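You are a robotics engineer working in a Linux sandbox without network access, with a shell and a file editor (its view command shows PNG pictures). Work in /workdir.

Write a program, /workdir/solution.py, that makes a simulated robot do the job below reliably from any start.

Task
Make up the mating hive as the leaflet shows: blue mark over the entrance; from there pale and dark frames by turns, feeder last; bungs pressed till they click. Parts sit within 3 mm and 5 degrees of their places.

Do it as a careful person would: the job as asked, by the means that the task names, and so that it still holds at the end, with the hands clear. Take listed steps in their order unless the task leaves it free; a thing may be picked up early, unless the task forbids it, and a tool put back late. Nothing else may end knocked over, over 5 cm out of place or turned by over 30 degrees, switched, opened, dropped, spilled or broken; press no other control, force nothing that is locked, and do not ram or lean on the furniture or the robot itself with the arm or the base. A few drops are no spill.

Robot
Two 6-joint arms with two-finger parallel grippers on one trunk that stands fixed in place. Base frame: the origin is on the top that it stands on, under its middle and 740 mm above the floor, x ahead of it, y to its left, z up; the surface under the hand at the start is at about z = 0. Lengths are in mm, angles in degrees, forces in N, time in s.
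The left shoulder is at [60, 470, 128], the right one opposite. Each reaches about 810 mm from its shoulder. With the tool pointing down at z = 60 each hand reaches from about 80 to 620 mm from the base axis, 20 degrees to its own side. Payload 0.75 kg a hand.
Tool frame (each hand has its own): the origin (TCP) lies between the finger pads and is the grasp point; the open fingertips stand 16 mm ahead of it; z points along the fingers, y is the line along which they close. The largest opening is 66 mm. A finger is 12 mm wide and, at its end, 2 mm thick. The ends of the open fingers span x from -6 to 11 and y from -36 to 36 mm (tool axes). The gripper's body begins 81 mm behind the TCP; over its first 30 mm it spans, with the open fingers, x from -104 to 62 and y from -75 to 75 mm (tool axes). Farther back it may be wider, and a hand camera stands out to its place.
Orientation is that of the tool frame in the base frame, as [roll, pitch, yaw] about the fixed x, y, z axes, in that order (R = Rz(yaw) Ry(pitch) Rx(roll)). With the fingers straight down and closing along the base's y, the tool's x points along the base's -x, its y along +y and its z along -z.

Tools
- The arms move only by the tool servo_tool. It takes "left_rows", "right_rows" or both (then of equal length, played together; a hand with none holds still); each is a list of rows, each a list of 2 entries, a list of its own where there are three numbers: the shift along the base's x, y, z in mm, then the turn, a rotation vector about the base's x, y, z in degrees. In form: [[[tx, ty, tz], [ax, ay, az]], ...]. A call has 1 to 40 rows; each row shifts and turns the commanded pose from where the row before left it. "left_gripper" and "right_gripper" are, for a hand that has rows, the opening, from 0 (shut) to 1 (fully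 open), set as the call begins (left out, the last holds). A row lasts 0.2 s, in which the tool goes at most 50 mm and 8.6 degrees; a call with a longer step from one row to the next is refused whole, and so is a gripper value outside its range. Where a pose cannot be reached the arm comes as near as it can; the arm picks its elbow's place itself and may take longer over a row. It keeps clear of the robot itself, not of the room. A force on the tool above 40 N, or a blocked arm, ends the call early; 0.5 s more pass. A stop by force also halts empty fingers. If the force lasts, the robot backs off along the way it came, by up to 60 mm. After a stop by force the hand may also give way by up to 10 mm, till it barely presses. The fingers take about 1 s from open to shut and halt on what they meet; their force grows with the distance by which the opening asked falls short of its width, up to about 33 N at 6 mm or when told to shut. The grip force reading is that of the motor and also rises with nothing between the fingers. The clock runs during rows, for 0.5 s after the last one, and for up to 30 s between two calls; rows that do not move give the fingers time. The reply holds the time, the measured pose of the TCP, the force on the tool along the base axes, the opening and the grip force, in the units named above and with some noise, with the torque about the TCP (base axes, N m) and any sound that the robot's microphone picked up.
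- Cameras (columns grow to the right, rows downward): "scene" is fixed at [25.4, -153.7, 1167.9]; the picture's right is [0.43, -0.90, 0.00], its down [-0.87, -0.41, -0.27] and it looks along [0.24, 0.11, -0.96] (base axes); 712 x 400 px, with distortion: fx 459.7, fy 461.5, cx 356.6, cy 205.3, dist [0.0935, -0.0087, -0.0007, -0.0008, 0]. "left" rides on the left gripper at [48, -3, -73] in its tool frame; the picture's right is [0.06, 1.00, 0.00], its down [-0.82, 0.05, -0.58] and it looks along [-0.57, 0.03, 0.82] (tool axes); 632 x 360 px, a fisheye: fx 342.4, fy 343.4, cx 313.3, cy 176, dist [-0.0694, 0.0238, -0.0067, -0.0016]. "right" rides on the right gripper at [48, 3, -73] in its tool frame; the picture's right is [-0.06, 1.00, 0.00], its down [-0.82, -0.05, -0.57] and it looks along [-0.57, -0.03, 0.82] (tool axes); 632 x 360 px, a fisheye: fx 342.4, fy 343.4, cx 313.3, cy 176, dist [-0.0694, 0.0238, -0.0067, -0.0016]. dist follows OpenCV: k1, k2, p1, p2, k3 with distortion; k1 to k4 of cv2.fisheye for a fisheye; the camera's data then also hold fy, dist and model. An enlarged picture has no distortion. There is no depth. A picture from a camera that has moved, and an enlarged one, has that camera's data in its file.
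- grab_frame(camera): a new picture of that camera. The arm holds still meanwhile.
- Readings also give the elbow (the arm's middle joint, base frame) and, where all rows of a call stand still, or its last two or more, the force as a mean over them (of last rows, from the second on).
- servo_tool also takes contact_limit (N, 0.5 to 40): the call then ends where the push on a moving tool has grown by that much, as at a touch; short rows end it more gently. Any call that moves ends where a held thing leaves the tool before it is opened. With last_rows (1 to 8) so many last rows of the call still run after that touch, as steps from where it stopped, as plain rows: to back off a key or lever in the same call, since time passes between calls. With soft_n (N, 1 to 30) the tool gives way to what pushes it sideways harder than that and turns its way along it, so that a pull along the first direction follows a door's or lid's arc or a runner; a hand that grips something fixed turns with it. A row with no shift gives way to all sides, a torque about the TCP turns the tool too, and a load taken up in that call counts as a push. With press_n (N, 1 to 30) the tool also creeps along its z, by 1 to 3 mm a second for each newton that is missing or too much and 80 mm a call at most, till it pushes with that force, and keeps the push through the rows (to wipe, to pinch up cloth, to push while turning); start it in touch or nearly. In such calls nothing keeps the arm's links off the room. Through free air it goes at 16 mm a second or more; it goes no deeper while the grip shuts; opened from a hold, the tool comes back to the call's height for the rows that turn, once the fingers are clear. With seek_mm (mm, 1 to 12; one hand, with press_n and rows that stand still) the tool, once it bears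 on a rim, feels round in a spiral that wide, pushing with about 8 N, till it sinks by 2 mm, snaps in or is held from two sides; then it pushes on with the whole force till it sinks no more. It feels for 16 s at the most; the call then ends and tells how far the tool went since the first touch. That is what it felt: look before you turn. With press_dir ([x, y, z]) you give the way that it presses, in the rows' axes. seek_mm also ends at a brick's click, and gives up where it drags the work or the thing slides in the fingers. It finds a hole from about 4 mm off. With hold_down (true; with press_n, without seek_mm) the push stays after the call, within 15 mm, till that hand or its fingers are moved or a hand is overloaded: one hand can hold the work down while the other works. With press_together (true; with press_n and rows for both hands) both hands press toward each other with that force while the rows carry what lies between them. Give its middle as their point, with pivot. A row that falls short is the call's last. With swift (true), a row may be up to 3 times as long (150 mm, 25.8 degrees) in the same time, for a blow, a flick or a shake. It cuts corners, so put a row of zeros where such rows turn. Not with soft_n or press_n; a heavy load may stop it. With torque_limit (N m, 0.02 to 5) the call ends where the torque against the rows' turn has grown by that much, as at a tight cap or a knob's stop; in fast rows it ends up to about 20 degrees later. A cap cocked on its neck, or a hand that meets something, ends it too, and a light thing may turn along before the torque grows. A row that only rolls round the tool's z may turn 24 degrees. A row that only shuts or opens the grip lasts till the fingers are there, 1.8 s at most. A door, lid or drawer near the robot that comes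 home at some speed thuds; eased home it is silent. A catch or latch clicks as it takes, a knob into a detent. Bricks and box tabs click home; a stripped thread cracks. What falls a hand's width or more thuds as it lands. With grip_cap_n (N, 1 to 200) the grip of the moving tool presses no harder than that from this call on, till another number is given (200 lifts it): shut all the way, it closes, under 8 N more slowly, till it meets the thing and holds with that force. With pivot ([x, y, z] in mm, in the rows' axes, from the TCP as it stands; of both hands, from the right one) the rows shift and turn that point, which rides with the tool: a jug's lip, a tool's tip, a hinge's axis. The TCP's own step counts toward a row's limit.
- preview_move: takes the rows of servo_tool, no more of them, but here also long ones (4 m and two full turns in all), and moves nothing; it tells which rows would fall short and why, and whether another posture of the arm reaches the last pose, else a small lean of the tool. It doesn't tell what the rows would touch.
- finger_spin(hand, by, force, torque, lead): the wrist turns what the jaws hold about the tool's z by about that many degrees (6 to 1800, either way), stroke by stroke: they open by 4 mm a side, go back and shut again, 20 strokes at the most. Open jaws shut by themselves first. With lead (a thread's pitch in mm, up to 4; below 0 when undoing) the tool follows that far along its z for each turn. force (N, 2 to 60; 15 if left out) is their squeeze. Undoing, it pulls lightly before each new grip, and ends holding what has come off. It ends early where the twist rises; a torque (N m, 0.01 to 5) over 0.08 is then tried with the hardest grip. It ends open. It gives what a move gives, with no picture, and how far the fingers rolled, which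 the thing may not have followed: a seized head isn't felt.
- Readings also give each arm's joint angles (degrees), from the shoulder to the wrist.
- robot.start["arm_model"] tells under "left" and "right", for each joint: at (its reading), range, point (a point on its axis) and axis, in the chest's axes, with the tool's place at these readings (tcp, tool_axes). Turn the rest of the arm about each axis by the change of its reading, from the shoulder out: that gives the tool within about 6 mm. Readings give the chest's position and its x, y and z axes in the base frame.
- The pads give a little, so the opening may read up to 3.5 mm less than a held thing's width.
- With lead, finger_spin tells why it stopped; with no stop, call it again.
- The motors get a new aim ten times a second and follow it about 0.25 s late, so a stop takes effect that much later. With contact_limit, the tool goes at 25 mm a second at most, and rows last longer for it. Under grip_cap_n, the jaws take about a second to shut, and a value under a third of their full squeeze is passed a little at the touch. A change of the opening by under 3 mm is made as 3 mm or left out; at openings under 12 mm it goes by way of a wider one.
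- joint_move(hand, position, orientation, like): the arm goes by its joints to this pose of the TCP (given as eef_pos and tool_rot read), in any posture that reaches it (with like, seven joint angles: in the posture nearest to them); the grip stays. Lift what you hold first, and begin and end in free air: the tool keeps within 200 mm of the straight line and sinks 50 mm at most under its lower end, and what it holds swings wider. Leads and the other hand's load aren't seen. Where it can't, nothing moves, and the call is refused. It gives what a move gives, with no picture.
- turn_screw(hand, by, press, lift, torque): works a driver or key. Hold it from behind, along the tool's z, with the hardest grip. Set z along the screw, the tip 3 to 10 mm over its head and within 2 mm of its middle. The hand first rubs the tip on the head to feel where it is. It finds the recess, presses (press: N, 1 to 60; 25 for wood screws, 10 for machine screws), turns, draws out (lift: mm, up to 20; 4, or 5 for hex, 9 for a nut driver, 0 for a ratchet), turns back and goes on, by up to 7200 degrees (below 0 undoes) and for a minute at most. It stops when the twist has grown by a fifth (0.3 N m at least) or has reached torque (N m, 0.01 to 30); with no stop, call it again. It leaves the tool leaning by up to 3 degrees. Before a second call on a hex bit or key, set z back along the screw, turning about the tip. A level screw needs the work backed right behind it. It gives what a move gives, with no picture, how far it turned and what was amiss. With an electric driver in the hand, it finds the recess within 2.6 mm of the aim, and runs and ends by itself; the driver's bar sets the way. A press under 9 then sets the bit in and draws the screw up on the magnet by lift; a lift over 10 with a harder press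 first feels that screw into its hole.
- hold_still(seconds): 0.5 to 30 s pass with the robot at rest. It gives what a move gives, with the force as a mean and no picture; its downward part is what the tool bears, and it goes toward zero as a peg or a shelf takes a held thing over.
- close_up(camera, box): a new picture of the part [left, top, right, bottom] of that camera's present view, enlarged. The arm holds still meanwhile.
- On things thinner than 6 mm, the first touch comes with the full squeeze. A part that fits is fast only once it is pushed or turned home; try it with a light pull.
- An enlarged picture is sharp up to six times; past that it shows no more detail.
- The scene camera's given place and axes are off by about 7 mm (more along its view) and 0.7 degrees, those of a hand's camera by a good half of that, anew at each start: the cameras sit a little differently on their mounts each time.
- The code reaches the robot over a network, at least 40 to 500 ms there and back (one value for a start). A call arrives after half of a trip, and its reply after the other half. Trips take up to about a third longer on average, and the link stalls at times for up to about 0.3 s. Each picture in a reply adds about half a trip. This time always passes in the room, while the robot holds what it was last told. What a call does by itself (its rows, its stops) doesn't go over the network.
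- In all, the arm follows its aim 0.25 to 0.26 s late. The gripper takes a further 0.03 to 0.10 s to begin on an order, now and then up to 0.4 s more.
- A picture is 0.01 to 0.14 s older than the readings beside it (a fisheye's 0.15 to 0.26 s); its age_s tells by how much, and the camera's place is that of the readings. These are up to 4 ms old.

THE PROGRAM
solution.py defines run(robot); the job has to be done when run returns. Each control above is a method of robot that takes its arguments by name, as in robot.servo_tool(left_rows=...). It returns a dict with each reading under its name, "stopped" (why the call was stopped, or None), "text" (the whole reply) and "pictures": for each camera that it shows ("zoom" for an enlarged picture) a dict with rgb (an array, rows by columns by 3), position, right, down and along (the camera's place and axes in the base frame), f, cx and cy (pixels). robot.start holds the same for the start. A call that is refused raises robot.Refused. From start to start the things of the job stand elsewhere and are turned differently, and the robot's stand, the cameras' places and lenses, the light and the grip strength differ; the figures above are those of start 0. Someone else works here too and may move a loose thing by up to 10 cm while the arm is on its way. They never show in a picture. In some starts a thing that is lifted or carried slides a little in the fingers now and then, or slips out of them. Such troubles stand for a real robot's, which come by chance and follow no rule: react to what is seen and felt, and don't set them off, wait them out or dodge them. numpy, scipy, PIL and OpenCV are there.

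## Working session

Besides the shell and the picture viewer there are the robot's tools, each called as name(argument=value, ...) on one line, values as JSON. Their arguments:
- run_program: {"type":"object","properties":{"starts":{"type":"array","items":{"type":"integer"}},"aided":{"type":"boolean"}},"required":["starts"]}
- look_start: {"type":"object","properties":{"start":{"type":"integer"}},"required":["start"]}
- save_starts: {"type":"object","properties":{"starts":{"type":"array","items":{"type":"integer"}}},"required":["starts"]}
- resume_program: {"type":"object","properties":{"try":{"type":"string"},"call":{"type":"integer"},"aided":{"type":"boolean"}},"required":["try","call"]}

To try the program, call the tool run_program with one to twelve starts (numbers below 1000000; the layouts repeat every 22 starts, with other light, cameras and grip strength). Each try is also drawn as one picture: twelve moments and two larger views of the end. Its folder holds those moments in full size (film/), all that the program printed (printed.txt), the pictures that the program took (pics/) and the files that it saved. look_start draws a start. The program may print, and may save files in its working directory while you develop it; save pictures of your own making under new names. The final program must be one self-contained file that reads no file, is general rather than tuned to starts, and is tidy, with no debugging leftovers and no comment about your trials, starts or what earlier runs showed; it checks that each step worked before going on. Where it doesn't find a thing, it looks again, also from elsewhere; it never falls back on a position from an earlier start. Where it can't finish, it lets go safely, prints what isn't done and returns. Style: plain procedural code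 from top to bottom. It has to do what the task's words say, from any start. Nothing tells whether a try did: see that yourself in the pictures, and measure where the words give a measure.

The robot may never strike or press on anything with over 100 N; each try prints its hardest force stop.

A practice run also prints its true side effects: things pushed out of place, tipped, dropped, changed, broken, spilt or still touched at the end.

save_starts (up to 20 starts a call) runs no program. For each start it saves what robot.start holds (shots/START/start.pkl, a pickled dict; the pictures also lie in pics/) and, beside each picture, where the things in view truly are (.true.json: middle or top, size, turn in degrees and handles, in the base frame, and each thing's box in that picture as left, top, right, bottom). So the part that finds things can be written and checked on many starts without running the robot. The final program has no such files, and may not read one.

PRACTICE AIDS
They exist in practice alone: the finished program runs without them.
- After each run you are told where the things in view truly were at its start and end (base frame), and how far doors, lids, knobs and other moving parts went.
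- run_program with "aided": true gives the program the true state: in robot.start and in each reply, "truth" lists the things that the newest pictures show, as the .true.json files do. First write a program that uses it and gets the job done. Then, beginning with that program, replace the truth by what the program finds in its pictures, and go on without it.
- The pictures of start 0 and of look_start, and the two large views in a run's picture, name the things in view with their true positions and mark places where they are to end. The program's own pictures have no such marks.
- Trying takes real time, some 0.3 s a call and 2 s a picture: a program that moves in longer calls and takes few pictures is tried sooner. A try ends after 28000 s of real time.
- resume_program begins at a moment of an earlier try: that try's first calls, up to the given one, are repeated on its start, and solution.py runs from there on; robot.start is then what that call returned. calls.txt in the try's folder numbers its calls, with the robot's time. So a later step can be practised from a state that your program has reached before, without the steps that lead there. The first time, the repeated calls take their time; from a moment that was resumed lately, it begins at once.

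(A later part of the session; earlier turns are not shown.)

View /workdir/v/a.png

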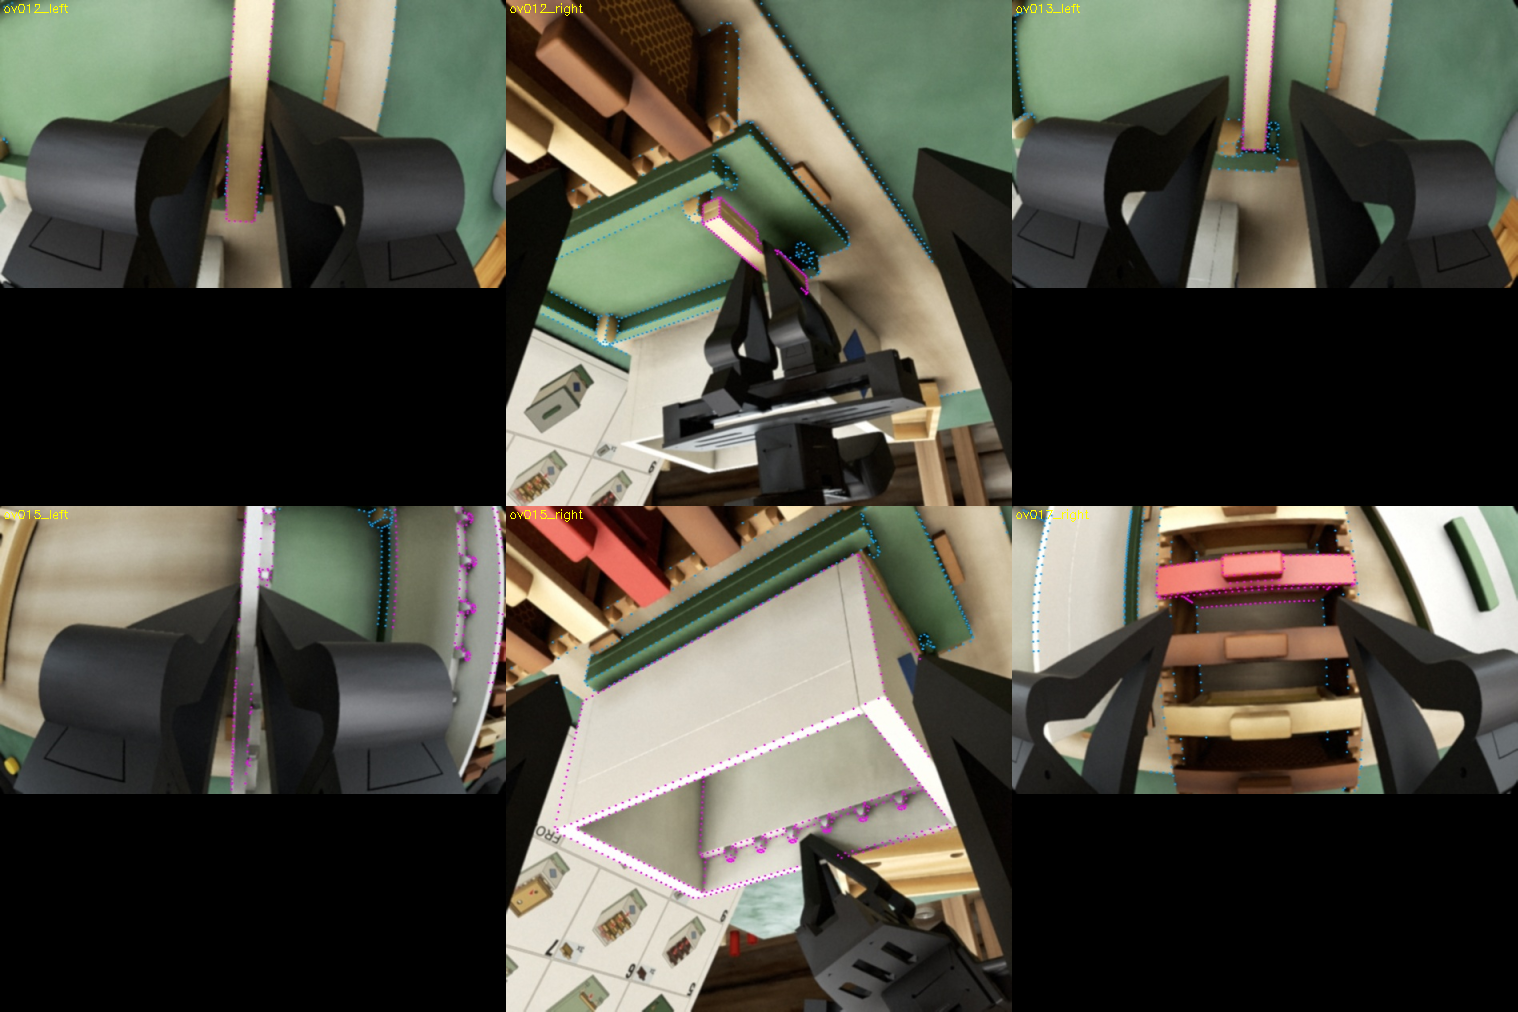

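View /workdir/v/b.png

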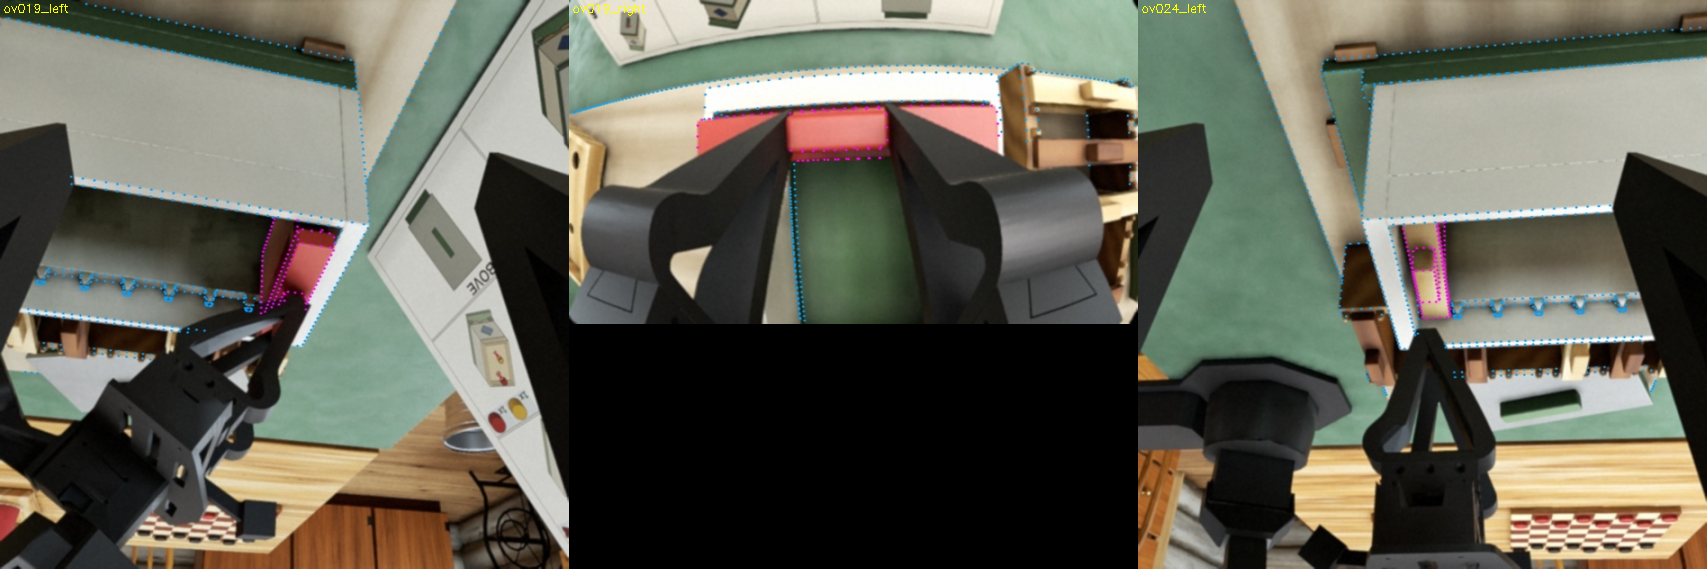

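```bash
cd /workdir; ls; wc -l src/*
```

```text
__pycache__
build.py
cams006.pkl
dev.py
devhook.py
devworld.py
err9.pkl
fake.py
geo.py
geo1.pkl
hive.py
mock.py
mont.py
pics
runs
shots
solution.py
src
start0
t1.py
t10.py
t11.py
t12.py
t13.py
t14.py
t15.py
t16.py
t2.py
t3.py
t4.py
t5.py
t6.py
t7.py
t8.py
t9.py
tab.py
truth.py
v
x1.py
x2.py
   79 src/a_poses.py
   82 src/b_shapes.py
   99 src/c_arms.py
  274 src/d_vision.py
   85 src/e_parts.py
   99 src/f_motion.py
  205 src/g_plan.py
  110 src/h_look.py
   91 src/j_work.py
   37 src/k_job.py
 1161 total
```

```bash
cd /workdir; cat src/a_poses.py src/b_shapes.py src/c_arms.py
```

```text
from functools import cache
from itertools import product
from types import SimpleNamespace

import cv2
import numpy as np
from scipy.linalg import block_diag
from scipy.spatial.transform import Rotation

DEG = np.pi / 180


# ---------------------------------------------------------------------------
# Poses: 4 x 4 matrices in mm. A twist is a shift and a turn (radians) about a pose's own origin.
# ---------------------------------------------------------------------------

def pose(place=(0, 0, 0), turn=None):
    out = np.eye(4)
    out[:3, 3] = place
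    if turn is not None:
        out[:3, :3] = turn
    return out


def spin(axis, degrees):
    """The turn about a base axis by one angle, or by each of many."""
    i, j = {"x": (1, 2), "y": (2, 0), "z": (0, 1)}[axis]
    out = np.zeros(np.shape(degrees) + (3, 3))
    out[..., 3 - i - j, 3 - i - j] = 1
    out[..., i, i] = out[..., j, j] = np.cos(degrees * DEG)
    out[..., j, i] = np.sin(degrees * DEG)
    out[..., i, j] = -out[..., j, i]
    return out


def inverse(at):
    return pose(-at[:3, :3].T @ at[:3, 3], at[:3, :3].T)


def carry(at, points):
    return np.asarray(points, float) @ at[:3, :3].T + at[:3, 3]


def nudged(at, twist):
    return pose(at[:3, 3] + twist[:3], Rotation.from_rotvec(twist[3:]).as_matrix() @ at[:3, :3])


def many_nudged(at, twists):
    out = np.tile(np.eye(4), (len(twists), 1, 1))
    out[:, :3, :3] = Rotation.from_rotvec(twists[:, 3:]).as_matrix() @ at[:3, :3]
    out[:, :3, 3] = at[:3, 3] + twists[:, :3]
    return out


def shifted(at, by):
    return pose(at[:3, 3] + by, at[:3, :3])


def twist_to(goal, at):
    return np.r_[goal[:3, 3] - at[:3, 3], Rotation.from_matrix(goal[:3, :3] @ at[:3, :3].T).as_rotvec()]


def gap(one, other):
    """How far two poses are apart, in mm and in degrees."""
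    twist = twist_to(one, other)
    return np.linalg.norm(twist[:3]), np.linalg.norm(twist[3:]) / DEG


def yaw_of(at):
    return np.arctan2(at[1, 0], at[0, 0]) / DEG


def unit(vectors):
    return vectors / np.maximum(np.linalg.norm(vectors, axis=-1, keepdims=True), 1e-12)


def spread(shift, turn):
    """Standard deviations of a twist from mm and degrees, each one number or three."""
    return np.r_[np.broadcast_to(shift, 3), np.broadcast_to(turn, 3) * DEG]


# ---------------------------------------------------------------------------
# Shapes: unions of boxes (which may taper upward), with points along their visible edges.
# ---------------------------------------------------------------------------

FACES = [(0, 3, 2, 1), (4, 5, 6, 7), (0, 1, 5, 4), (1, 2, 6, 5), (2, 3, 7, 6), (3, 0, 4, 7)]
EDGES = [(0, 1, 0, 2), (1, 2, 0, 3), (2, 3, 0, 4), (3, 0, 0, 5), (4, 5, 1, 2), (5, 6, 1, 3),
         (6, 7, 1, 4), (7, 4, 1, 5), (0, 4, 2, 5), (1, 5, 2, 3), (2, 6, 3, 4), (3, 7, 4, 5)]


def box(x0, x1, y0, y1, z0, z1, taper=(0, 0, 0, 0)):
    """The eight corners of a box whose top is drawn in by taper at its x0, x1, y0 and y1 sides."""
    a, b, c, d = np.broadcast_to(taper, 4)
    return np.array([(x0, y0, z0), (x1, y0, z0), (x1, y1, z0), (x0, y1, z0), (x0 + a, y0 + c, z1),
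                     (x1 - b, y0 + c, z1), (x1 - b, y1 - d, z1), (x0 + a, y1 - d, z1)], float)


def mirrored(solids, axes):
    for axis in axes:
        flip = np.where(np.arange(3) == "xyz".index(axis), -1, 1)
        solids = solids + [solid * flip for solid in solids]
    return solids


def planes_of(solids):
    corners = np.array(solids)[:, FACES]
    normals = unit(np.cross(corners[:, :, 2] - corners[:, :, 0], corners[:, :, 3] - corners[:, :, 1]))
    outward = corners.mean(2) - np.array(solids).mean(1)[:, None]
    normals *= np.sign((normals * outward).sum(-1))[..., None]
    return np.concatenate([normals, -(normals * corners.mean(2)).sum(-1, keepdims=True)], -1)


def depth_in(planes, points):
    """How deep each point lies in the union of the solids; negative outside."""
    return -(planes[..., :3] @ points.T + planes[..., 3:]).max(1).min(0)


def shape(solids, rings=(), drums=(), pitch=5.0):
    """rings are circles (x, y, z, radius); drums are cylinders about z (radius, z0, z1)."""
    points, ways = [np.zeros((0, 3))], [np.zeros((0, 3))]
    planes = planes_of(solids) if solids else None
    for index, solid in enumerate(solids):
        for a, b, one, other in EDGES:
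            length = np.linalg.norm(solid[b] - solid[a])
            if length < 3.5:
                continue
            count = max(2, int(round(length / pitch)))
            share = (np.arange(count) + 0.5) / count
            along = solid[a] + share[:, None] * (solid[b] - solid[a])
            first, second = planes[index, one, :3], planes[index, other, :3]
            filled = sum(depth_in(planes, along + 0.3 * side) > 0 for side in (first - second, second - first, first + second))
            real = filled % 2 == 0
            points.append(along[real])
            ways.append(np.tile((solid[b] - solid[a]) / length, (real.sum(), 1)))
    solids, rings = list(solids), list(rings)
    for radius, z0, z1 in drums:
        rings += [(0, 0, z0, radius), (0, 0, z1, radius)]
        slab = box(-0.966 * radius, 0.966 * radius, -0.258 * radius, 0.258 * radius, z0, z1)
        solids += [slab @ spin("z", angle).T for angle in range(0, 180, 30)]
    for x, y, z, radius in rings:
        angle = np.arange(32) * np.pi / 16
        points.append(np.c_[x + radius * np.cos(angle), y + radius * np.sin(angle), np.full(32, z)])
        ways.append(np.c_[-np.sin(angle), np.cos(angle), np.zeros(32)])
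    corners = np.concatenate(solids)
    return {"planes": planes_of(solids), "points": np.concatenate(points), "ways": np.concatenate(ways), "drums": drums,
            "corners": corners, "hull": np.concatenate(points + [corners]), "low": corners.min(0), "high": corners.max(0)}


def apart(ones, others, enough=30.0):
    """The least distance, up to enough, between two lists of shapes with their poses; negative where they overlap."""
    least = enough
    for one, other in product(ones, others):
        for (form, at), (solid, solid_at) in ((one, other), (other, one)):
            into = inverse(solid_at) @ at
            corners = carry(into, form["corners"])
            if (corners.min(0) > solid["high"] + least).any() or (corners.max(0) < solid["low"] - least).any():
                break
            points = carry(into, form["hull"])
            points = points[((points > solid["low"] - max(least, 0)) & (points < solid["high"] + max(least, 0))).all(1)]
            least = min(least, -depth_in(solid["planes"], points).max(initial=-enough))
    return least


# ---------------------------------------------------------------------------
# The arms' kinematics. Joint angles are in degrees, and the left arm mirrors the right one.
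# ---------------------------------------------------------------------------

OTHER = {"left": "right", "right": "left"}
MIRROR = {"left": -1, "right": 1}
UPPER_ARM, UPPER_ARM_BEND, FOREARM, WRIST_TO_TCP = np.hypot(60, 300), np.arctan2(60, 300), 300.0, 200.0
LINKS = ((0, 0, 0), (0, 0, 0), (60, 0, 300), (0, 0, FOREARM), (0, 0, 0), (0, 0, WRIST_TO_TCP))
JOINT_RANGE = np.array([[-175, 175], [-104, 70], [2, 178], [-175, 175], [-105, 126], [-175, 175]], float)


def shoulder(hand):
    return np.array([60.0, -470.0 * MIRROR[hand], 128.0])


def chain(hand, joints):
    """The pose of each link; the last one is the tool's."""
    at, links = pose(shoulder(hand)), []
    for axis, angle, link in zip("zyyzyz", joints, LINKS):
        at = at @ pose(link, spin(axis, angle * (MIRROR[hand] if axis == "z" else 1)))
        links.append(at)
    return links


def jacobian(hand, joints, point):
    """The twist at a point of the tool for one degree of each joint."""
    links = np.array(chain(hand, joints))
    axes = np.where(np.array([axis == "z" for axis in "zyyzyz"])[:, None], MIRROR[hand] * links[:, :3, 2], links[:, :3, 1])
    return np.c_[np.cross(axes, point - links[:, :3, 3]), axes].T * DEG


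def joints_for(hand, tools):
    """The joint angles (elbow up) for one or many tool poses, and the spare reach in mm, which is negative out of reach."""
    x, y, z = np.moveaxis(tools[..., :3, 3] - WRIST_TO_TCP * tools[..., :3, 2] - shoulder(hand), -1, 0)
    heading, far = np.arctan2(y, x), np.sqrt(x * x + y * y + z * z)
    bend = np.arccos(np.clip((far ** 2 - UPPER_ARM ** 2 - FOREARM ** 2) / (2 * UPPER_ARM * FOREARM), -1, 1))
    lean = np.arctan2(np.hypot(x, y), z) - np.arctan2(FOREARM * np.sin(bend), UPPER_ARM + FOREARM * np.cos(bend))
    rest = spin("y", -(lean + bend) / DEG) @ spin("z", -heading / DEG) @ tools[..., :3, :3]
    sign = MIRROR[hand]
    joints = np.stack([sign * heading, lean - UPPER_ARM_BEND, bend + UPPER_ARM_BEND, sign * np.arctan2(rest[..., 1, 2], rest[..., 0, 2]),
                       np.arccos(np.clip(rest[..., 2, 2], -1, 1)), sign * np.arctan2(rest[..., 2, 1], -rest[..., 2, 0])], -1) / DEG
    leeway = np.minimum(joints - JOINT_RANGE[:, 0], JOINT_RANGE[:, 1] - joints).min(-1) - 5
    return joints, np.minimum.reduce([UPPER_ARM + FOREARM - far, 3 * leeway, 3 * (joints[..., 4] - 15), np.hypot(x, y) - 80])


def hand_turn(heading, lean=0.0):
    """The tool pointing down with its camera looking toward the heading, then leaning its fingers that way by lean."""
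    return spin("z", heading) @ spin("y", -lean) @ np.diag([-1.0, 1, -1])


# ---------------------------------------------------------------------------
# Where a hand truly is. The readings are off by errors in the arm's base, its joints and its
# tool; these 18 numbers are learnt from sightings, in which the hand's camera finds its own pose.
# ---------------------------------------------------------------------------

ERROR_DOUBT = np.r_[spread((12, 12, 4), (0.4, 0.4, 1.0)), np.full(6, 3.0), spread(4, 0.5)]


def base_error(arm):
    return nudged(np.eye(4), arm.errors[:6])


def hand_at(arm, joints=None):
    joints = arm.joints if joints is None else joints
    return base_error(arm) @ chain(arm.hand, joints + arm.errors[6:12])[-1] @ nudged(np.eye(4), arm.errors[12:])


def joints_to(arm, hands):
    """The readings at which the hand truly has these poses, and the spare reach."""
    joints, spare = joints_for(arm.hand, inverse(base_error(arm)) @ hands @ inverse(nudged(np.eye(4), arm.errors[12:])))
    return joints - arm.errors[6:12], spare


def error_slopes(arm, joints):
    """The camera's pose at these readings, and its twist for a unit of each error."""
    hand = hand_at(arm, joints)
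    camera = hand @ arm.mount
    slopes = np.zeros((6, 18))
    slopes[:, 6:12] = jacobian(arm.hand, joints + arm.errors[6:12], carry(inverse(base_error(arm)), camera[:3, 3]))
    for first, frame in ((0, np.eye(4)), (12, hand)):
        slopes[:3, first:first + 3] = slopes[3:, first + 3:first + 6] = frame[:3, :3]
        slopes[:3, first + 3:first + 6] = np.cross(frame[:3, :3].T, camera[:3, 3] - frame[:3, 3]).T
    return camera, slopes


def learn_errors(arm):
    """Fits the errors to all sightings; the newest counts most, and one that disagrees with the rest counts little."""
    for _ in range(5):
        normal, pull = np.diag(ERROR_DOUBT ** -2), -arm.errors * ERROR_DOUBT ** -2
        for age, (joints, seen, covariance) in enumerate(reversed(arm.sightings)):
            camera, slopes = error_slopes(arm, joints)
            miss = twist_to(seen, camera)
            weight = np.linalg.inv(covariance + np.diag(spread(0.2, 0.05) ** 2) * (16 if age else 1))
            weight /= 1 + (miss @ weight @ miss / 20 if age else 0)
            normal, pull = normal + slopes.T @ weight @ slopes, pull + slopes.T @ weight @ miss
        arm.errors = arm.errors + np.linalg.solve(normal, pull)
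    arm.covariance = np.linalg.inv(normal)
```

```bash
cd /workdir; cat src/d_vision.py src/e_parts.py
```

```text
# ---------------------------------------------------------------------------
# Pictures, and the fitting of shapes to their edges.
# ---------------------------------------------------------------------------

def to_pixels(view, points):
    """Pixels of points given in the camera's axes."""
    x, y, z = points[..., 0], points[..., 1], points[..., 2]
    if view["model"] == "fisheye":
        reach = np.maximum(np.hypot(x, y), 1e-9)
        angle = np.minimum(np.arctan2(reach, z), 1.3)
        scale = angle * np.polyval(np.r_[view["dist"][::-1], 1], angle ** 2) / reach
        x, y = x * scale, y * scale
    else:
        x, y = x / np.maximum(z, 1), y / np.maximum(z, 1)
        if view["model"] == "radial":
            k1, k2, p1, p2, _ = view["dist"]
            r2 = np.minimum(x * x + y * y, 2)
            grow = 1 + k1 * r2 + k2 * r2 * r2
            x, y = x * grow + 2 * p1 * x * y + p2 * (r2 + 2 * x * x), y * grow + p1 * (r2 + 2 * y * y) + 2 * p2 * x * y
    return np.stack([view["f"] * x + view["cx"], view["fy"] * y + view["cy"]], -1)


def to_rays(view, pixels):
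    """Unit rays in the camera's axes through pixels."""
    pixels = np.asarray(pixels, float).reshape(-1, 1, 2)
    matrix = np.array([[view["f"], 0, view["cx"]], [0, view["fy"], view["cy"]], [0, 0, 1]])
    if view["model"] == "fisheye":
        flat = cv2.fisheye.undistortPoints(pixels, matrix, np.array(view["dist"], float))
    else:
        flat = cv2.undistortPoints(pixels, matrix, np.array(view["dist"], float))
    return unit(np.c_[flat.reshape(-1, 2), np.ones(len(pixels))])


def make_view(picture):
    """A picture with its lens, the place that the robot gives for its camera, and its colour gradients.

    Its screens are shapes that hide others and have their poses in the camera's axes."""
    view = {"model": picture.get("model", "plain"), "dist": np.array(picture.get("dist", np.zeros(5))), "f": picture["f"],
            "fy": picture.get("fy", picture["f"]), "cx": picture["cx"], "cy": picture["cy"]}
    axes = Rotation.from_matrix(np.c_[picture["right"], picture["down"], picture["along"]]).as_matrix()
    view["given"] = pose(picture["position"], axes)
    view["rgb"] = cv2.GaussianBlur(picture["rgb"].astype(np.float32), (0, 0), 0.7)
    view["gx"] = cv2.Scharr(view["rgb"], cv2.CV_32F, 1, 0, scale=1 / 32)
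    view["gy"] = cv2.Scharr(view["rgb"], cv2.CV_32F, 0, 1, scale=1 / 32)
    view["size"], view["screens"] = np.array(picture["rgb"].shape[1::-1]), []
    return view


def sample(image, pixels):
    flat = pixels.reshape(-1, 2).astype(np.float32)
    padded = np.zeros((-(-len(flat) // 1000) * 1000 or 1000, 2), np.float32)
    padded[:len(flat)] = flat
    values = cv2.remap(image, padded.reshape(-1, 1000, 2), None, cv2.INTER_LINEAR, borderMode=cv2.BORDER_CONSTANT)
    return values.reshape((-1,) + image.shape[2:])[:len(flat)].reshape(pixels.shape[:-1] + image.shape[2:])


def in_frame(view, pixels, margin=3):
    return ((pixels >= margin) & (pixels <= view["size"] - 1 - margin)).all(-1)


def hidden(eye, points, things):
    """Which points are screened from the eye by any of the things, each a shape and its pose."""
    out = np.zeros(len(points), bool)
    for form, at in things if len(points) else ():
        back = inverse(at)
        start, end = carry(back, points), carry(back, eye)
        run = end - start
        start = start + 0.5 * unit(run)
        with np.errstate(divide="ignore", invalid="ignore"):
            a, b = (form["low"] - start) / run, (form["high"] - start) / run
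            near = np.flatnonzero(~out & (np.maximum(np.minimum(a, b).max(1), 0) < np.minimum(np.maximum(a, b).min(1), 1)))
            normals, offsets = form["planes"][..., :3].reshape(-1, 3), form["planes"][..., 3].ravel()
            height = (start[near] @ normals.T + offsets + 0.05).reshape(len(near), len(form["planes"]), 6)
            rate = (run[near] @ normals.T + 1e-9).reshape(height.shape)
            cross = -height / rate
        enter = np.maximum(np.where(rate < 0, cross, -np.inf).max(2), 0)
        leave = np.minimum(np.where(rate > 0, cross, np.inf).min(2), 1)
        out[near] = (enter < leave).any(1)
    return out


def outline(view, camera, form, at, screens):
    """The points and directions, in the shape's own axes, of its edges that this picture can show."""
    points, ways = form["points"], form["ways"]
    eye = carry(inverse(at), camera[:3, 3])
    for radius, z0, z1 in form["drums"]:
        side = np.arccos(min(radius / max(np.hypot(eye[0], eye[1]), 1e-6), 1))
        for angle in np.arctan2(eye[1], eye[0]) + np.array([side, -side]) if side > 0.5 else ():
            heights = np.linspace(z0, z1, 7)[1:-1]
            points = np.r_[points, np.c_[np.full(5, radius * np.cos(angle)), np.full(5, radius * np.sin(angle)), heights]]
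            ways = np.r_[ways, np.tile([0, 0, 1.0], (5, 1))]
    local = carry(inverse(camera) @ at, points)
    facing = np.abs((unit(points - eye) * ways).sum(1)) < 0.95
    kept = np.flatnonzero((local[:, 2] > 20) & facing & in_frame(view, to_pixels(view, local)))
    screens = [(form, at)] + screens + [(screen, camera @ place) for screen, place in view["screens"]]
    kept = kept[~hidden(camera[:3, 3], carry(at, points[kept]), screens)]
    return points[kept], ways[kept]


def traces(view, seen_from, points, ways):
    """Where edge points fall in the picture, and the edges' normals there."""
    local = carry(seen_from, points)
    pixels = to_pixels(view, local)
    tangents = unit(to_pixels(view, local + 0.5 * ways @ seen_from[:3, :3].T) - pixels)
    return pixels, tangents[:, ::-1] * [1, -1]


def find_edges(view, pixels, normals, reach):
    """For each point, the three best edges of like direction across it: their offsets in pixels and their merits."""
    steps = np.arange(-reach - 1, reach + 2)
    tangents = normals[:, ::-1] * [1, -1]
    grid = pixels[:, None] + steps[:, None] * normals[:, None]
    gx, gy = (sum(sample(view[key], grid + side * tangents[:, None]) for side in (-1.5, 0, 1.5)) / 3 for key in ("gx", "gy"))
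    across = np.linalg.norm(gx * normals[:, None, :1] + gy * normals[:, None, 1:], axis=2)
    along = np.linalg.norm(gx * tangents[:, None, :1] + gy * tangents[:, None, 1:], axis=2)
    before, middle, after = across[:, :-2], across[:, 1:-1], across[:, 2:]
    strength = np.maximum(middle - 2.0 * along[:, 1:-1] - 1.0, 0)
    merit = np.where((middle > before) & (middle >= after) & in_frame(view, grid[:, 1:-1], 2), strength / (strength + 4), 0)
    offsets = steps[1:-1] + 0.5 * (before - after) / np.minimum(before - 2 * middle + after, -1e-6)
    best = np.argsort(-merit * np.exp(-0.5 * (steps[1:-1] / reach) ** 2), axis=1)[:, :3]
    return np.clip(np.take_along_axis(offsets, best, 1), -reach - 1, reach + 1), np.take_along_axis(merit, best, 1)


def doubt_of(at, shift, turn, pivot=None):
    """A doubt is six twists by which a pose may be off: here, mm along and degrees about the axes of a pivot."""
    pivot = pose(at[:3, 3]) if pivot is None else pivot
    axes = pivot[:3, :3]
    return np.block([[axes, np.cross(axes.T, at[:3, 3] - pivot[:3, 3]).T], [np.zeros((3, 3)), axes]]) * spread(shift, turn)


def item(at, doubt=None, form=None, seen=True):
    """A camera or a thing in a fit: its pose, its doubt (None: fixed), its shape, and whether its edges count."""
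    return {"at": at, "guess": at, "doubt": doubt, "form": form, "seen": seen and form is not None}


def screens_for(items, name):
    return [(other["form"], other["at"]) for key, other in items.items() if key != name and other["form"] is not None]


def slopes(view, camera, at, points, normals):
    """For each edge point: its place, and how many pixels it moves across its edge for a millimetre along each base axis."""
    places = carry(at, points)
    local = carry(inverse(camera), places)
    moved = to_pixels(view, local[:, None] + 0.1 * camera[:3, :3]) - to_pixels(view, local)[:, None]
    return places, 10 * (moved * normals[:, None]).sum(2)


def fit(shots, items, reaches=(10, 6, 4, 3)):
    """Moves the items so that their edges meet those in the shots, each a view and the name of its camera.

    Each item then holds its new pose, its covariance, and the share of its edges that was found ("score")."""
    free = [name for name, thing in items.items() if thing["doubt"] is not None]
    slot = {name: slice(6 * i, 6 * i + 6) for i, name in enumerate(free)}
    firmness = np.linalg.inv(block_diag(*[items[name]["doubt"] @ items[name]["doubt"].T for name in free]))
    for round_number, reach in enumerate(reaches):
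        if round_number % 2 == 0:
            edges = [(view, camera, name, outline(view, items[camera]["at"], thing["form"], thing["at"], screens_for(items, name)))
                     for view, camera in shots for name, thing in items.items() if thing["seen"]]
        rows, offsets, merits, owners = [np.zeros((0, len(firmness)))], [np.zeros((0, 3))], [np.zeros((0, 3))], []
        for view, camera, name, (points, ways) in edges:
            if len(points):
                pixels, normals = traces(view, inverse(items[camera]["at"]) @ items[name]["at"], points, ways)
                places, slope = slopes(view, items[camera]["at"], items[name]["at"], points, normals)
                row = np.zeros((len(points), len(firmness)))
                for key, sign in ((name, 1), (camera, -1)):
                    if key in slot:
                        row[:, slot[key]] = sign * np.c_[slope, np.cross(places - items[key]["at"][:3, 3], slope)]
                offset, merit = find_edges(view, pixels, normals, reach)
                rows, offsets, merits = rows + [row], offsets + [offset], merits + [merit]
                owners += [(name, camera)] * len(points)
        rows, offsets, merits = np.concatenate(rows), np.concatenate(offsets), np.concatenate(merits)
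        pull = np.concatenate([twist_to(items[name]["guess"], items[name]["at"]) for name in free])
        step = np.zeros(len(firmness))
        for width in np.geomspace(reach / 2, max(reach / 4, 0.8), 5):
            likeness = merits * np.exp(-0.5 * ((offsets - (rows @ step)[:, None]) / width) ** 2)
            weights = likeness / (likeness.sum(1, keepdims=True) + 0.25) / (width ** 2 + 1.5)
            normal = (rows.T * weights.sum(1)) @ rows + firmness
            step = np.linalg.solve(normal, rows.T @ (weights * offsets).sum(1) + firmness @ pull)
        for name in free:
            items[name]["at"] = nudged(items[name]["at"], step[slot[name]])
    found = (merits * np.exp(-0.5 * (offsets - (rows @ step)[:, None]) ** 2)).max(1)
    covariance = np.linalg.inv(normal)
    for name, thing in items.items():
        own = np.array([name in owner for owner in owners], bool)
        thing["count"], thing["score"] = int(own.sum()), found[own].sum() / max(own.sum(), 1)
        thing["covariance"] = covariance[slot[name], slot[name]] if name in slot else np.zeros((6, 6))
    return found.sum() - 0.2 * len(found) - 0.5 * (pull - step) @ firmness @ (pull - step)


def edge_distances(view):
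    """For eight edge directions, each pixel's distance to the nearest edge of that direction."""
    if "distances" not in view:
        gx, gy = view["gx"], view["gy"]
        xx, yy, xy = (gx * gx).sum(2), (gy * gy).sum(2), (gx * gy).sum(2)
        angle = 0.5 * np.arctan2(cv2.blur(2 * xy, (3, 3)), cv2.blur(xx - yy, (3, 3)))
        size = np.sqrt(xx + yy) * 8
        ridge = cv2.Canny((size * np.cos(angle)).astype(np.int16), (size * np.sin(angle)).astype(np.int16), 30, 50, L2gradient=True) > 0
        turn = angle / np.pi * 8
        view["distances"] = np.stack([cv2.distanceTransform((~(ridge & (np.abs((turn - k + 4) % 8 - 4) < 0.9))).astype(np.uint8), cv2.DIST_L2, 3)
                                      for k in range(8)])
        view["nearness"] = {}
    return view["distances"]


def nearness(view, width):
    """Like edge_distances, as a reward that is the smaller the more such edges there are all around."""
    distances = edge_distances(view)
    if width not in view["nearness"]:
        near = np.exp(-0.5 * (distances / width) ** 2)
        view["nearness"][width] = np.stack([layer - 0.7 * cv2.blur(layer, (12 * width + 9,) * 2) for layer in near])
    return view["nearness"][width]


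def rewards(view, seen_from, points, ways, width):
    """The mean reward of edge points for each of many poses in the camera's axes."""
    turns = seen_from[:, :3, :3].transpose(0, 2, 1).astype(np.float32)
    local = points.astype(np.float32) @ turns + seen_from[:, None, :3, 3].astype(np.float32)
    pixels = to_pixels(view, local)
    tangents = to_pixels(view, local + ways.astype(np.float32) @ turns) - pixels
    layer = np.rint(np.arctan2(tangents[..., 1], tangents[..., 0]) / np.pi * 8 + 4).astype(int) % 8
    column, row = np.clip(np.rint(pixels), 0, view["size"] - 1).astype(int).transpose(2, 0, 1)
    return (nearness(view, width)[layer, row, column] * in_frame(view, pixels)).mean(1)


def search(shots, items, name, tries=2500, keep=4):
    """The likeliest poses of one item (a camera or a thing) within its doubt, by a coarse match of edges."""
    random = np.random.default_rng(0)
    mover = items[name]
    groups = []
    for view, camera in shots:
        for key, thing in items.items():
            if thing["seen"] and name in (key, camera):
                points, ways = outline(view, items[camera]["at"], thing["form"], thing["at"], screens_for(items, key))
                if len(points):
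                    groups.append((view, camera, key, points, ways))
    total = sum(len(group[3]) for group in groups)
    if total < 8:
        return [mover["at"]]

    def judge(draws, width, budget):
        moved, value, stride = many_nudged(mover["at"], draws @ mover["doubt"].T), 0, max(1, total // budget)
        for view, camera, key, points, ways in groups:
            seen_from = np.linalg.inv(moved) @ items[key]["at"] if camera == name else inverse(items[camera]["at"]) @ moved
            value = value + rewards(view, seen_from, points[::stride], ways[::stride], width) * len(points) / total
        return value - 0.003 * (draws ** 2).sum(1)

    draws = random.normal(size=(tries, 6))
    draws[0] = 0
    draws = draws[np.argsort(-judge(draws, 6, 120))[:20]]
    for width, scale in ((6, 0.25), (3, 0.15), (3, 0.1), (3, 0.06), (2, 0.04)):
        trials = draws[:, None] + random.normal(size=(len(draws), 40, 6)) * scale * random.random((1, 40, 1)) * 1.5
        trials[:, 0] = draws
        values = judge(trials.reshape(-1, 6), width, 200).reshape(len(draws), 40)
        draws = trials[np.arange(len(draws)), values.argmax(1)]
    chosen = []
    for draw in draws[np.argsort(-values.max(1))]:
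        if len(chosen) < keep and all(np.linalg.norm(draw - other) > 0.3 for other in chosen):
            chosen.append(draw)
    return list(many_nudged(mover["at"], np.array(chosen) @ mover["doubt"].T))


def best_fit(shots, items, name, starts, reaches=(8, 5, 3)):
    """Fits from each of several poses of one item, and keeps the best outcome."""
    outcomes = []
    for start in starts:
        trial = {key: dict(thing) for key, thing in items.items()}
        trial[name]["at"] = start
        outcomes.append((fit(shots, trial, reaches), trial))
    value, trial = max(outcomes, key=lambda outcome: outcome[0])
    for key in items:
        items[key].update(trial[key])
    return value


# ---------------------------------------------------------------------------
# The kit. A part's origin is under the middle of its footprint, and its -x end is the entrance's.
# ---------------------------------------------------------------------------

RACK_Y, RACK_SLOTS, HIVE_SLOTS = -175.0, np.arange(-126, 127, 42.0), np.arange(-78, 79, 26.0)

BOARD = shape([box(-160, 160, -440, 440, 0, 9)] + [side + (0, RACK_Y, 0) for side in mirrored([box(-145, 145, 53, 63, 9, 73.5)], "y")], pitch=7)
FLOOR = shape([box(-119, 119, -65, 65, 0, 12), box(107, 119, -53, 53, 12, 26)] + mirrored(
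    [box(-94, 119, 53, 65, 12, 26), box(-93.5, -88.5, 41, 53, 12, 21)]
    + [box(x - 6.1, x + 6.1, 40.3, 52.5, 12, 30.8) for x in (-68.3, 100.3)]
    + [box(x - 6.1, x + 6.1, 40.3, 52.5, 30.8, 37, 2.4) for x in (-68.3, 100.3)], "y"))
BLOCK = shape([box(-6, 6, -52, 52, 7, 14)] + mirrored([box(-6, 6, 12, 52, 0, 7)], "y"), pitch=2.5)
BODY = shape(mirrored([box(91, 103, -65, 65, 0, 100)], "x") + mirrored(
    [box(-91, 91, 53, 65, 0, 73), box(-91, 91, 60, 65, 73, 100)]
    + [box(x + 9.7, x + 16.3, 53, 60, 73, 82.5, 1.5) for x in HIVE_SLOTS[:-1]], "y"))
FRAME = shape([box(-9, 9, -59, 59, 61, 69.5), box(-5.8, 5.8, -15.8, 15.8, 69.5, 85), box(-6.5, 6.5, -48, 48, 0, 61)], pitch=4)
COVER = shape([box(-103, 103, -65, 65, 8, 13)] + mirrored([box(95, 103, -65, 65, 13, 35)], "x") + mirrored([box(-95, 95, 57, 65, 13, 35)], "y"),
              rings=[(62, 0, 13, 12), (-40, 0, 13, 8)])
ROOF = shape([box(-111.5, 111.5, -73.5, 73.5, 0, 25), box(-44.5, 44.5, -9.5, 9.5, 25, 46)])
BIG_BUNG = shape([], drums=[(11.5, 0, 8), (16, 8, 22)])
SMALL_BUNG = shape([], drums=[(7.5, 0, 8), (12, 8, 22)])

# What the hands keep clear of besides: the table, the leaflet behind the board, the camera's mast and the arms' feet.
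TABLE = shape([box(-400, 1000, -900, 900, -50, 0)], pitch=900)
LEAFLET_ROOM = shape([box(172, 420, -330, 330, 0, 275, (95, 95, 0, 0))], pitch=25)
MAST = shape([box(-60, 90, -75, 75, 0, 30), box(-30, 70, -45, 45, 30, 700)], pitch=25)
ARM_FOOT = shape([], drums=[(104, 0, 30), (80, 30, 100), (60, 100, 170)])

# The arm's links, each in its own axes.
UPPER_ARM_LINK = shape([box(-30, 30, -35, 35, 0, 300), box(0, 90, -40, 40, 265, 335)], pitch=20)
FOREARM_LINK = shape([box(-30, 30, -35, 35, 0, 300)], pitch=20)
PALM = shape([box(-26, 40, -76, 76, -106, -80), box(20, 72, -16, 16, -102, -80), box(-105, -20, -25, 25, -145, -100),
              box(-40, 40, -40, 40, -235, -106)], pitch=10)
FINGERTIP = np.array([2.5, 0, 16])


@cache
def fingers(width):
    """Both fingers, this far open."""
    y = width / 2
    return shape(mirrored([box(-14, 16, y, y + 16, -20, 16, (11, 8, 0, 14.5)), box(-28, 28, y, y + 27, -50, -20, (14, 12, 0, 11)),
                           box(-28, 28, y, y + 27, -80, -50)], "y"), pitch=4)


def finger_outline():
    """The edges by which the fully open fingers stand out in their own camera's picture."""
    corners = np.array(mirrored([box(-13.8, 15.1, 34.9, 47.5, -20, 16, (11.4, 7.7, -2.8, 13.9))], "y"))
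    starts, ends = corners[:, [0, 2, 4]].reshape(-1, 1, 3), corners[:, [4, 6, 5]].reshape(-1, 1, 3)
    points = starts + np.linspace(0.05, 0.95, 14)[:, None] * (ends - starts)
    speck = shape([box(-1, 1, -1, 1, -200, -199)])
    return dict(speck, points=points.reshape(-1, 3), ways=np.broadcast_to(unit(ends - starts), points.shape).reshape(-1, 3))


def pinches(width, points, turn, leans, bite, cost=0.0):
    """Ways to hold a part: the hand's pose in the part's axes, the width between the fingers, and a cost."""
    turns = [turn @ hand_turn(0, lean) for lean in leans]
    return [(pose(point - way @ (FINGERTIP - (0, 0, bite)), way), width, cost) for point in np.array(points, float) for way in turns]


def kind(form, grasps, likenesses, rests, lift, mouth, rolls=()):
    """A kind of part. It looks the same in so many turns about z, and rests in these turns. lift frees it from its place,
    and mouth is the height over its seat at which it may first touch. Close to a wall it may be taken askew by the rolls."""
    middle, alike = (form["low"] + form["high"]) / 2, [pose(turn=spin("z", 360 * i / likenesses)) for i in range(likenesses)]
    askew = [like @ pose(middle + (0, 0, abs(roll) / 10), spin("y", roll)) @ pose(-middle) for roll in rolls for like in alike]
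    return SimpleNamespace(form=form, grasps=grasps, lift=lift, mouth=mouth, rests=rests, middle=middle,
                           likenesses=np.array(alike), takings=np.array(alike + askew))


UPRIGHT, ACROSS, BACK = np.eye(3), spin("z", 90), spin("z", 180)
LEANS, ALL_ROUND = np.arange(-45, 46, 5), np.r_[np.arange(-180, 180, 10), -135, -45, 45, 135]
KINDS = {
    "block": kind(BLOCK, pinches(12, [(0, 0, 8)], ACROSS, ALL_ROUND, 3.5) + pinches(12, [(0, -25, 8), (0, 25, 8)], ACROSS, ALL_ROUND, 3.5, 1.5)
                  + pinches(14, [(0, -25, 7), (0, 25, 7)], spin("y", 90) @ ACROSS, ALL_ROUND, 2.5, 1.5),
                  2, [UPRIGHT, spin("x", 90), spin("y", 90), spin("y", -90), spin("x", 180)], 40, 16, (-25, -20, -10, 10, 20, 25)),
    "body": kind(BODY, sum((pinches(5, [(0, -62.5, 92), (0, 62.5, 92)], turn, LEANS, 9) + pinches(12, [(-97, 0, 85), (97, 0, 85)], turn @ ACROSS, LEANS, 15, 1.5)
                            for turn in (UPRIGHT, BACK)), []), 1, [UPRIGHT], 25, 11),
    "frame": kind(FRAME, pinches(31.6, [(0, 0, 79)], UPRIGHT, np.arange(-135, 136, 5), 4), 2, [UPRIGHT, spin("y", 90), spin("y", -90)], 97, 27),
    "cover": kind(COVER, sum((pinches(8, [(0, -61, 26)], turn, LEANS, 8) + pinches(8, [(0, 61, 26)], turn, LEANS, 8)
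                              + pinches(8, [(-99, 0, 26), (99, 0, 26)], turn @ ACROSS, LEANS, 8, 1.0) for turn in (UPRIGHT, BACK)), []), 1, [UPRIGHT], 22, 8),
    "big bung": kind(BIG_BUNG, pinches(32, [(0, 0, 16)], UPRIGHT, ALL_ROUND, 3) + pinches(32, [(0, 0, 11.5)], UPRIGHT, ALL_ROUND, 2, 1.5), 12, [UPRIGHT, spin("y", 90), spin("y", 180)], 30, 8),
    "small bung": kind(SMALL_BUNG, pinches(24, [(0, 0, 16)], UPRIGHT, ALL_ROUND, 3) + pinches(24, [(0, 0, 11.5)], UPRIGHT, ALL_ROUND, 2, 1.5), 12, [UPRIGHT, spin("y", 90), spin("y", 180)], 30, 8),
    "roof": kind(ROOF, pinches(19, [(0, 0, 37)], UPRIGHT, LEANS, 7), 2, [UPRIGHT], 28, 15),
}
```

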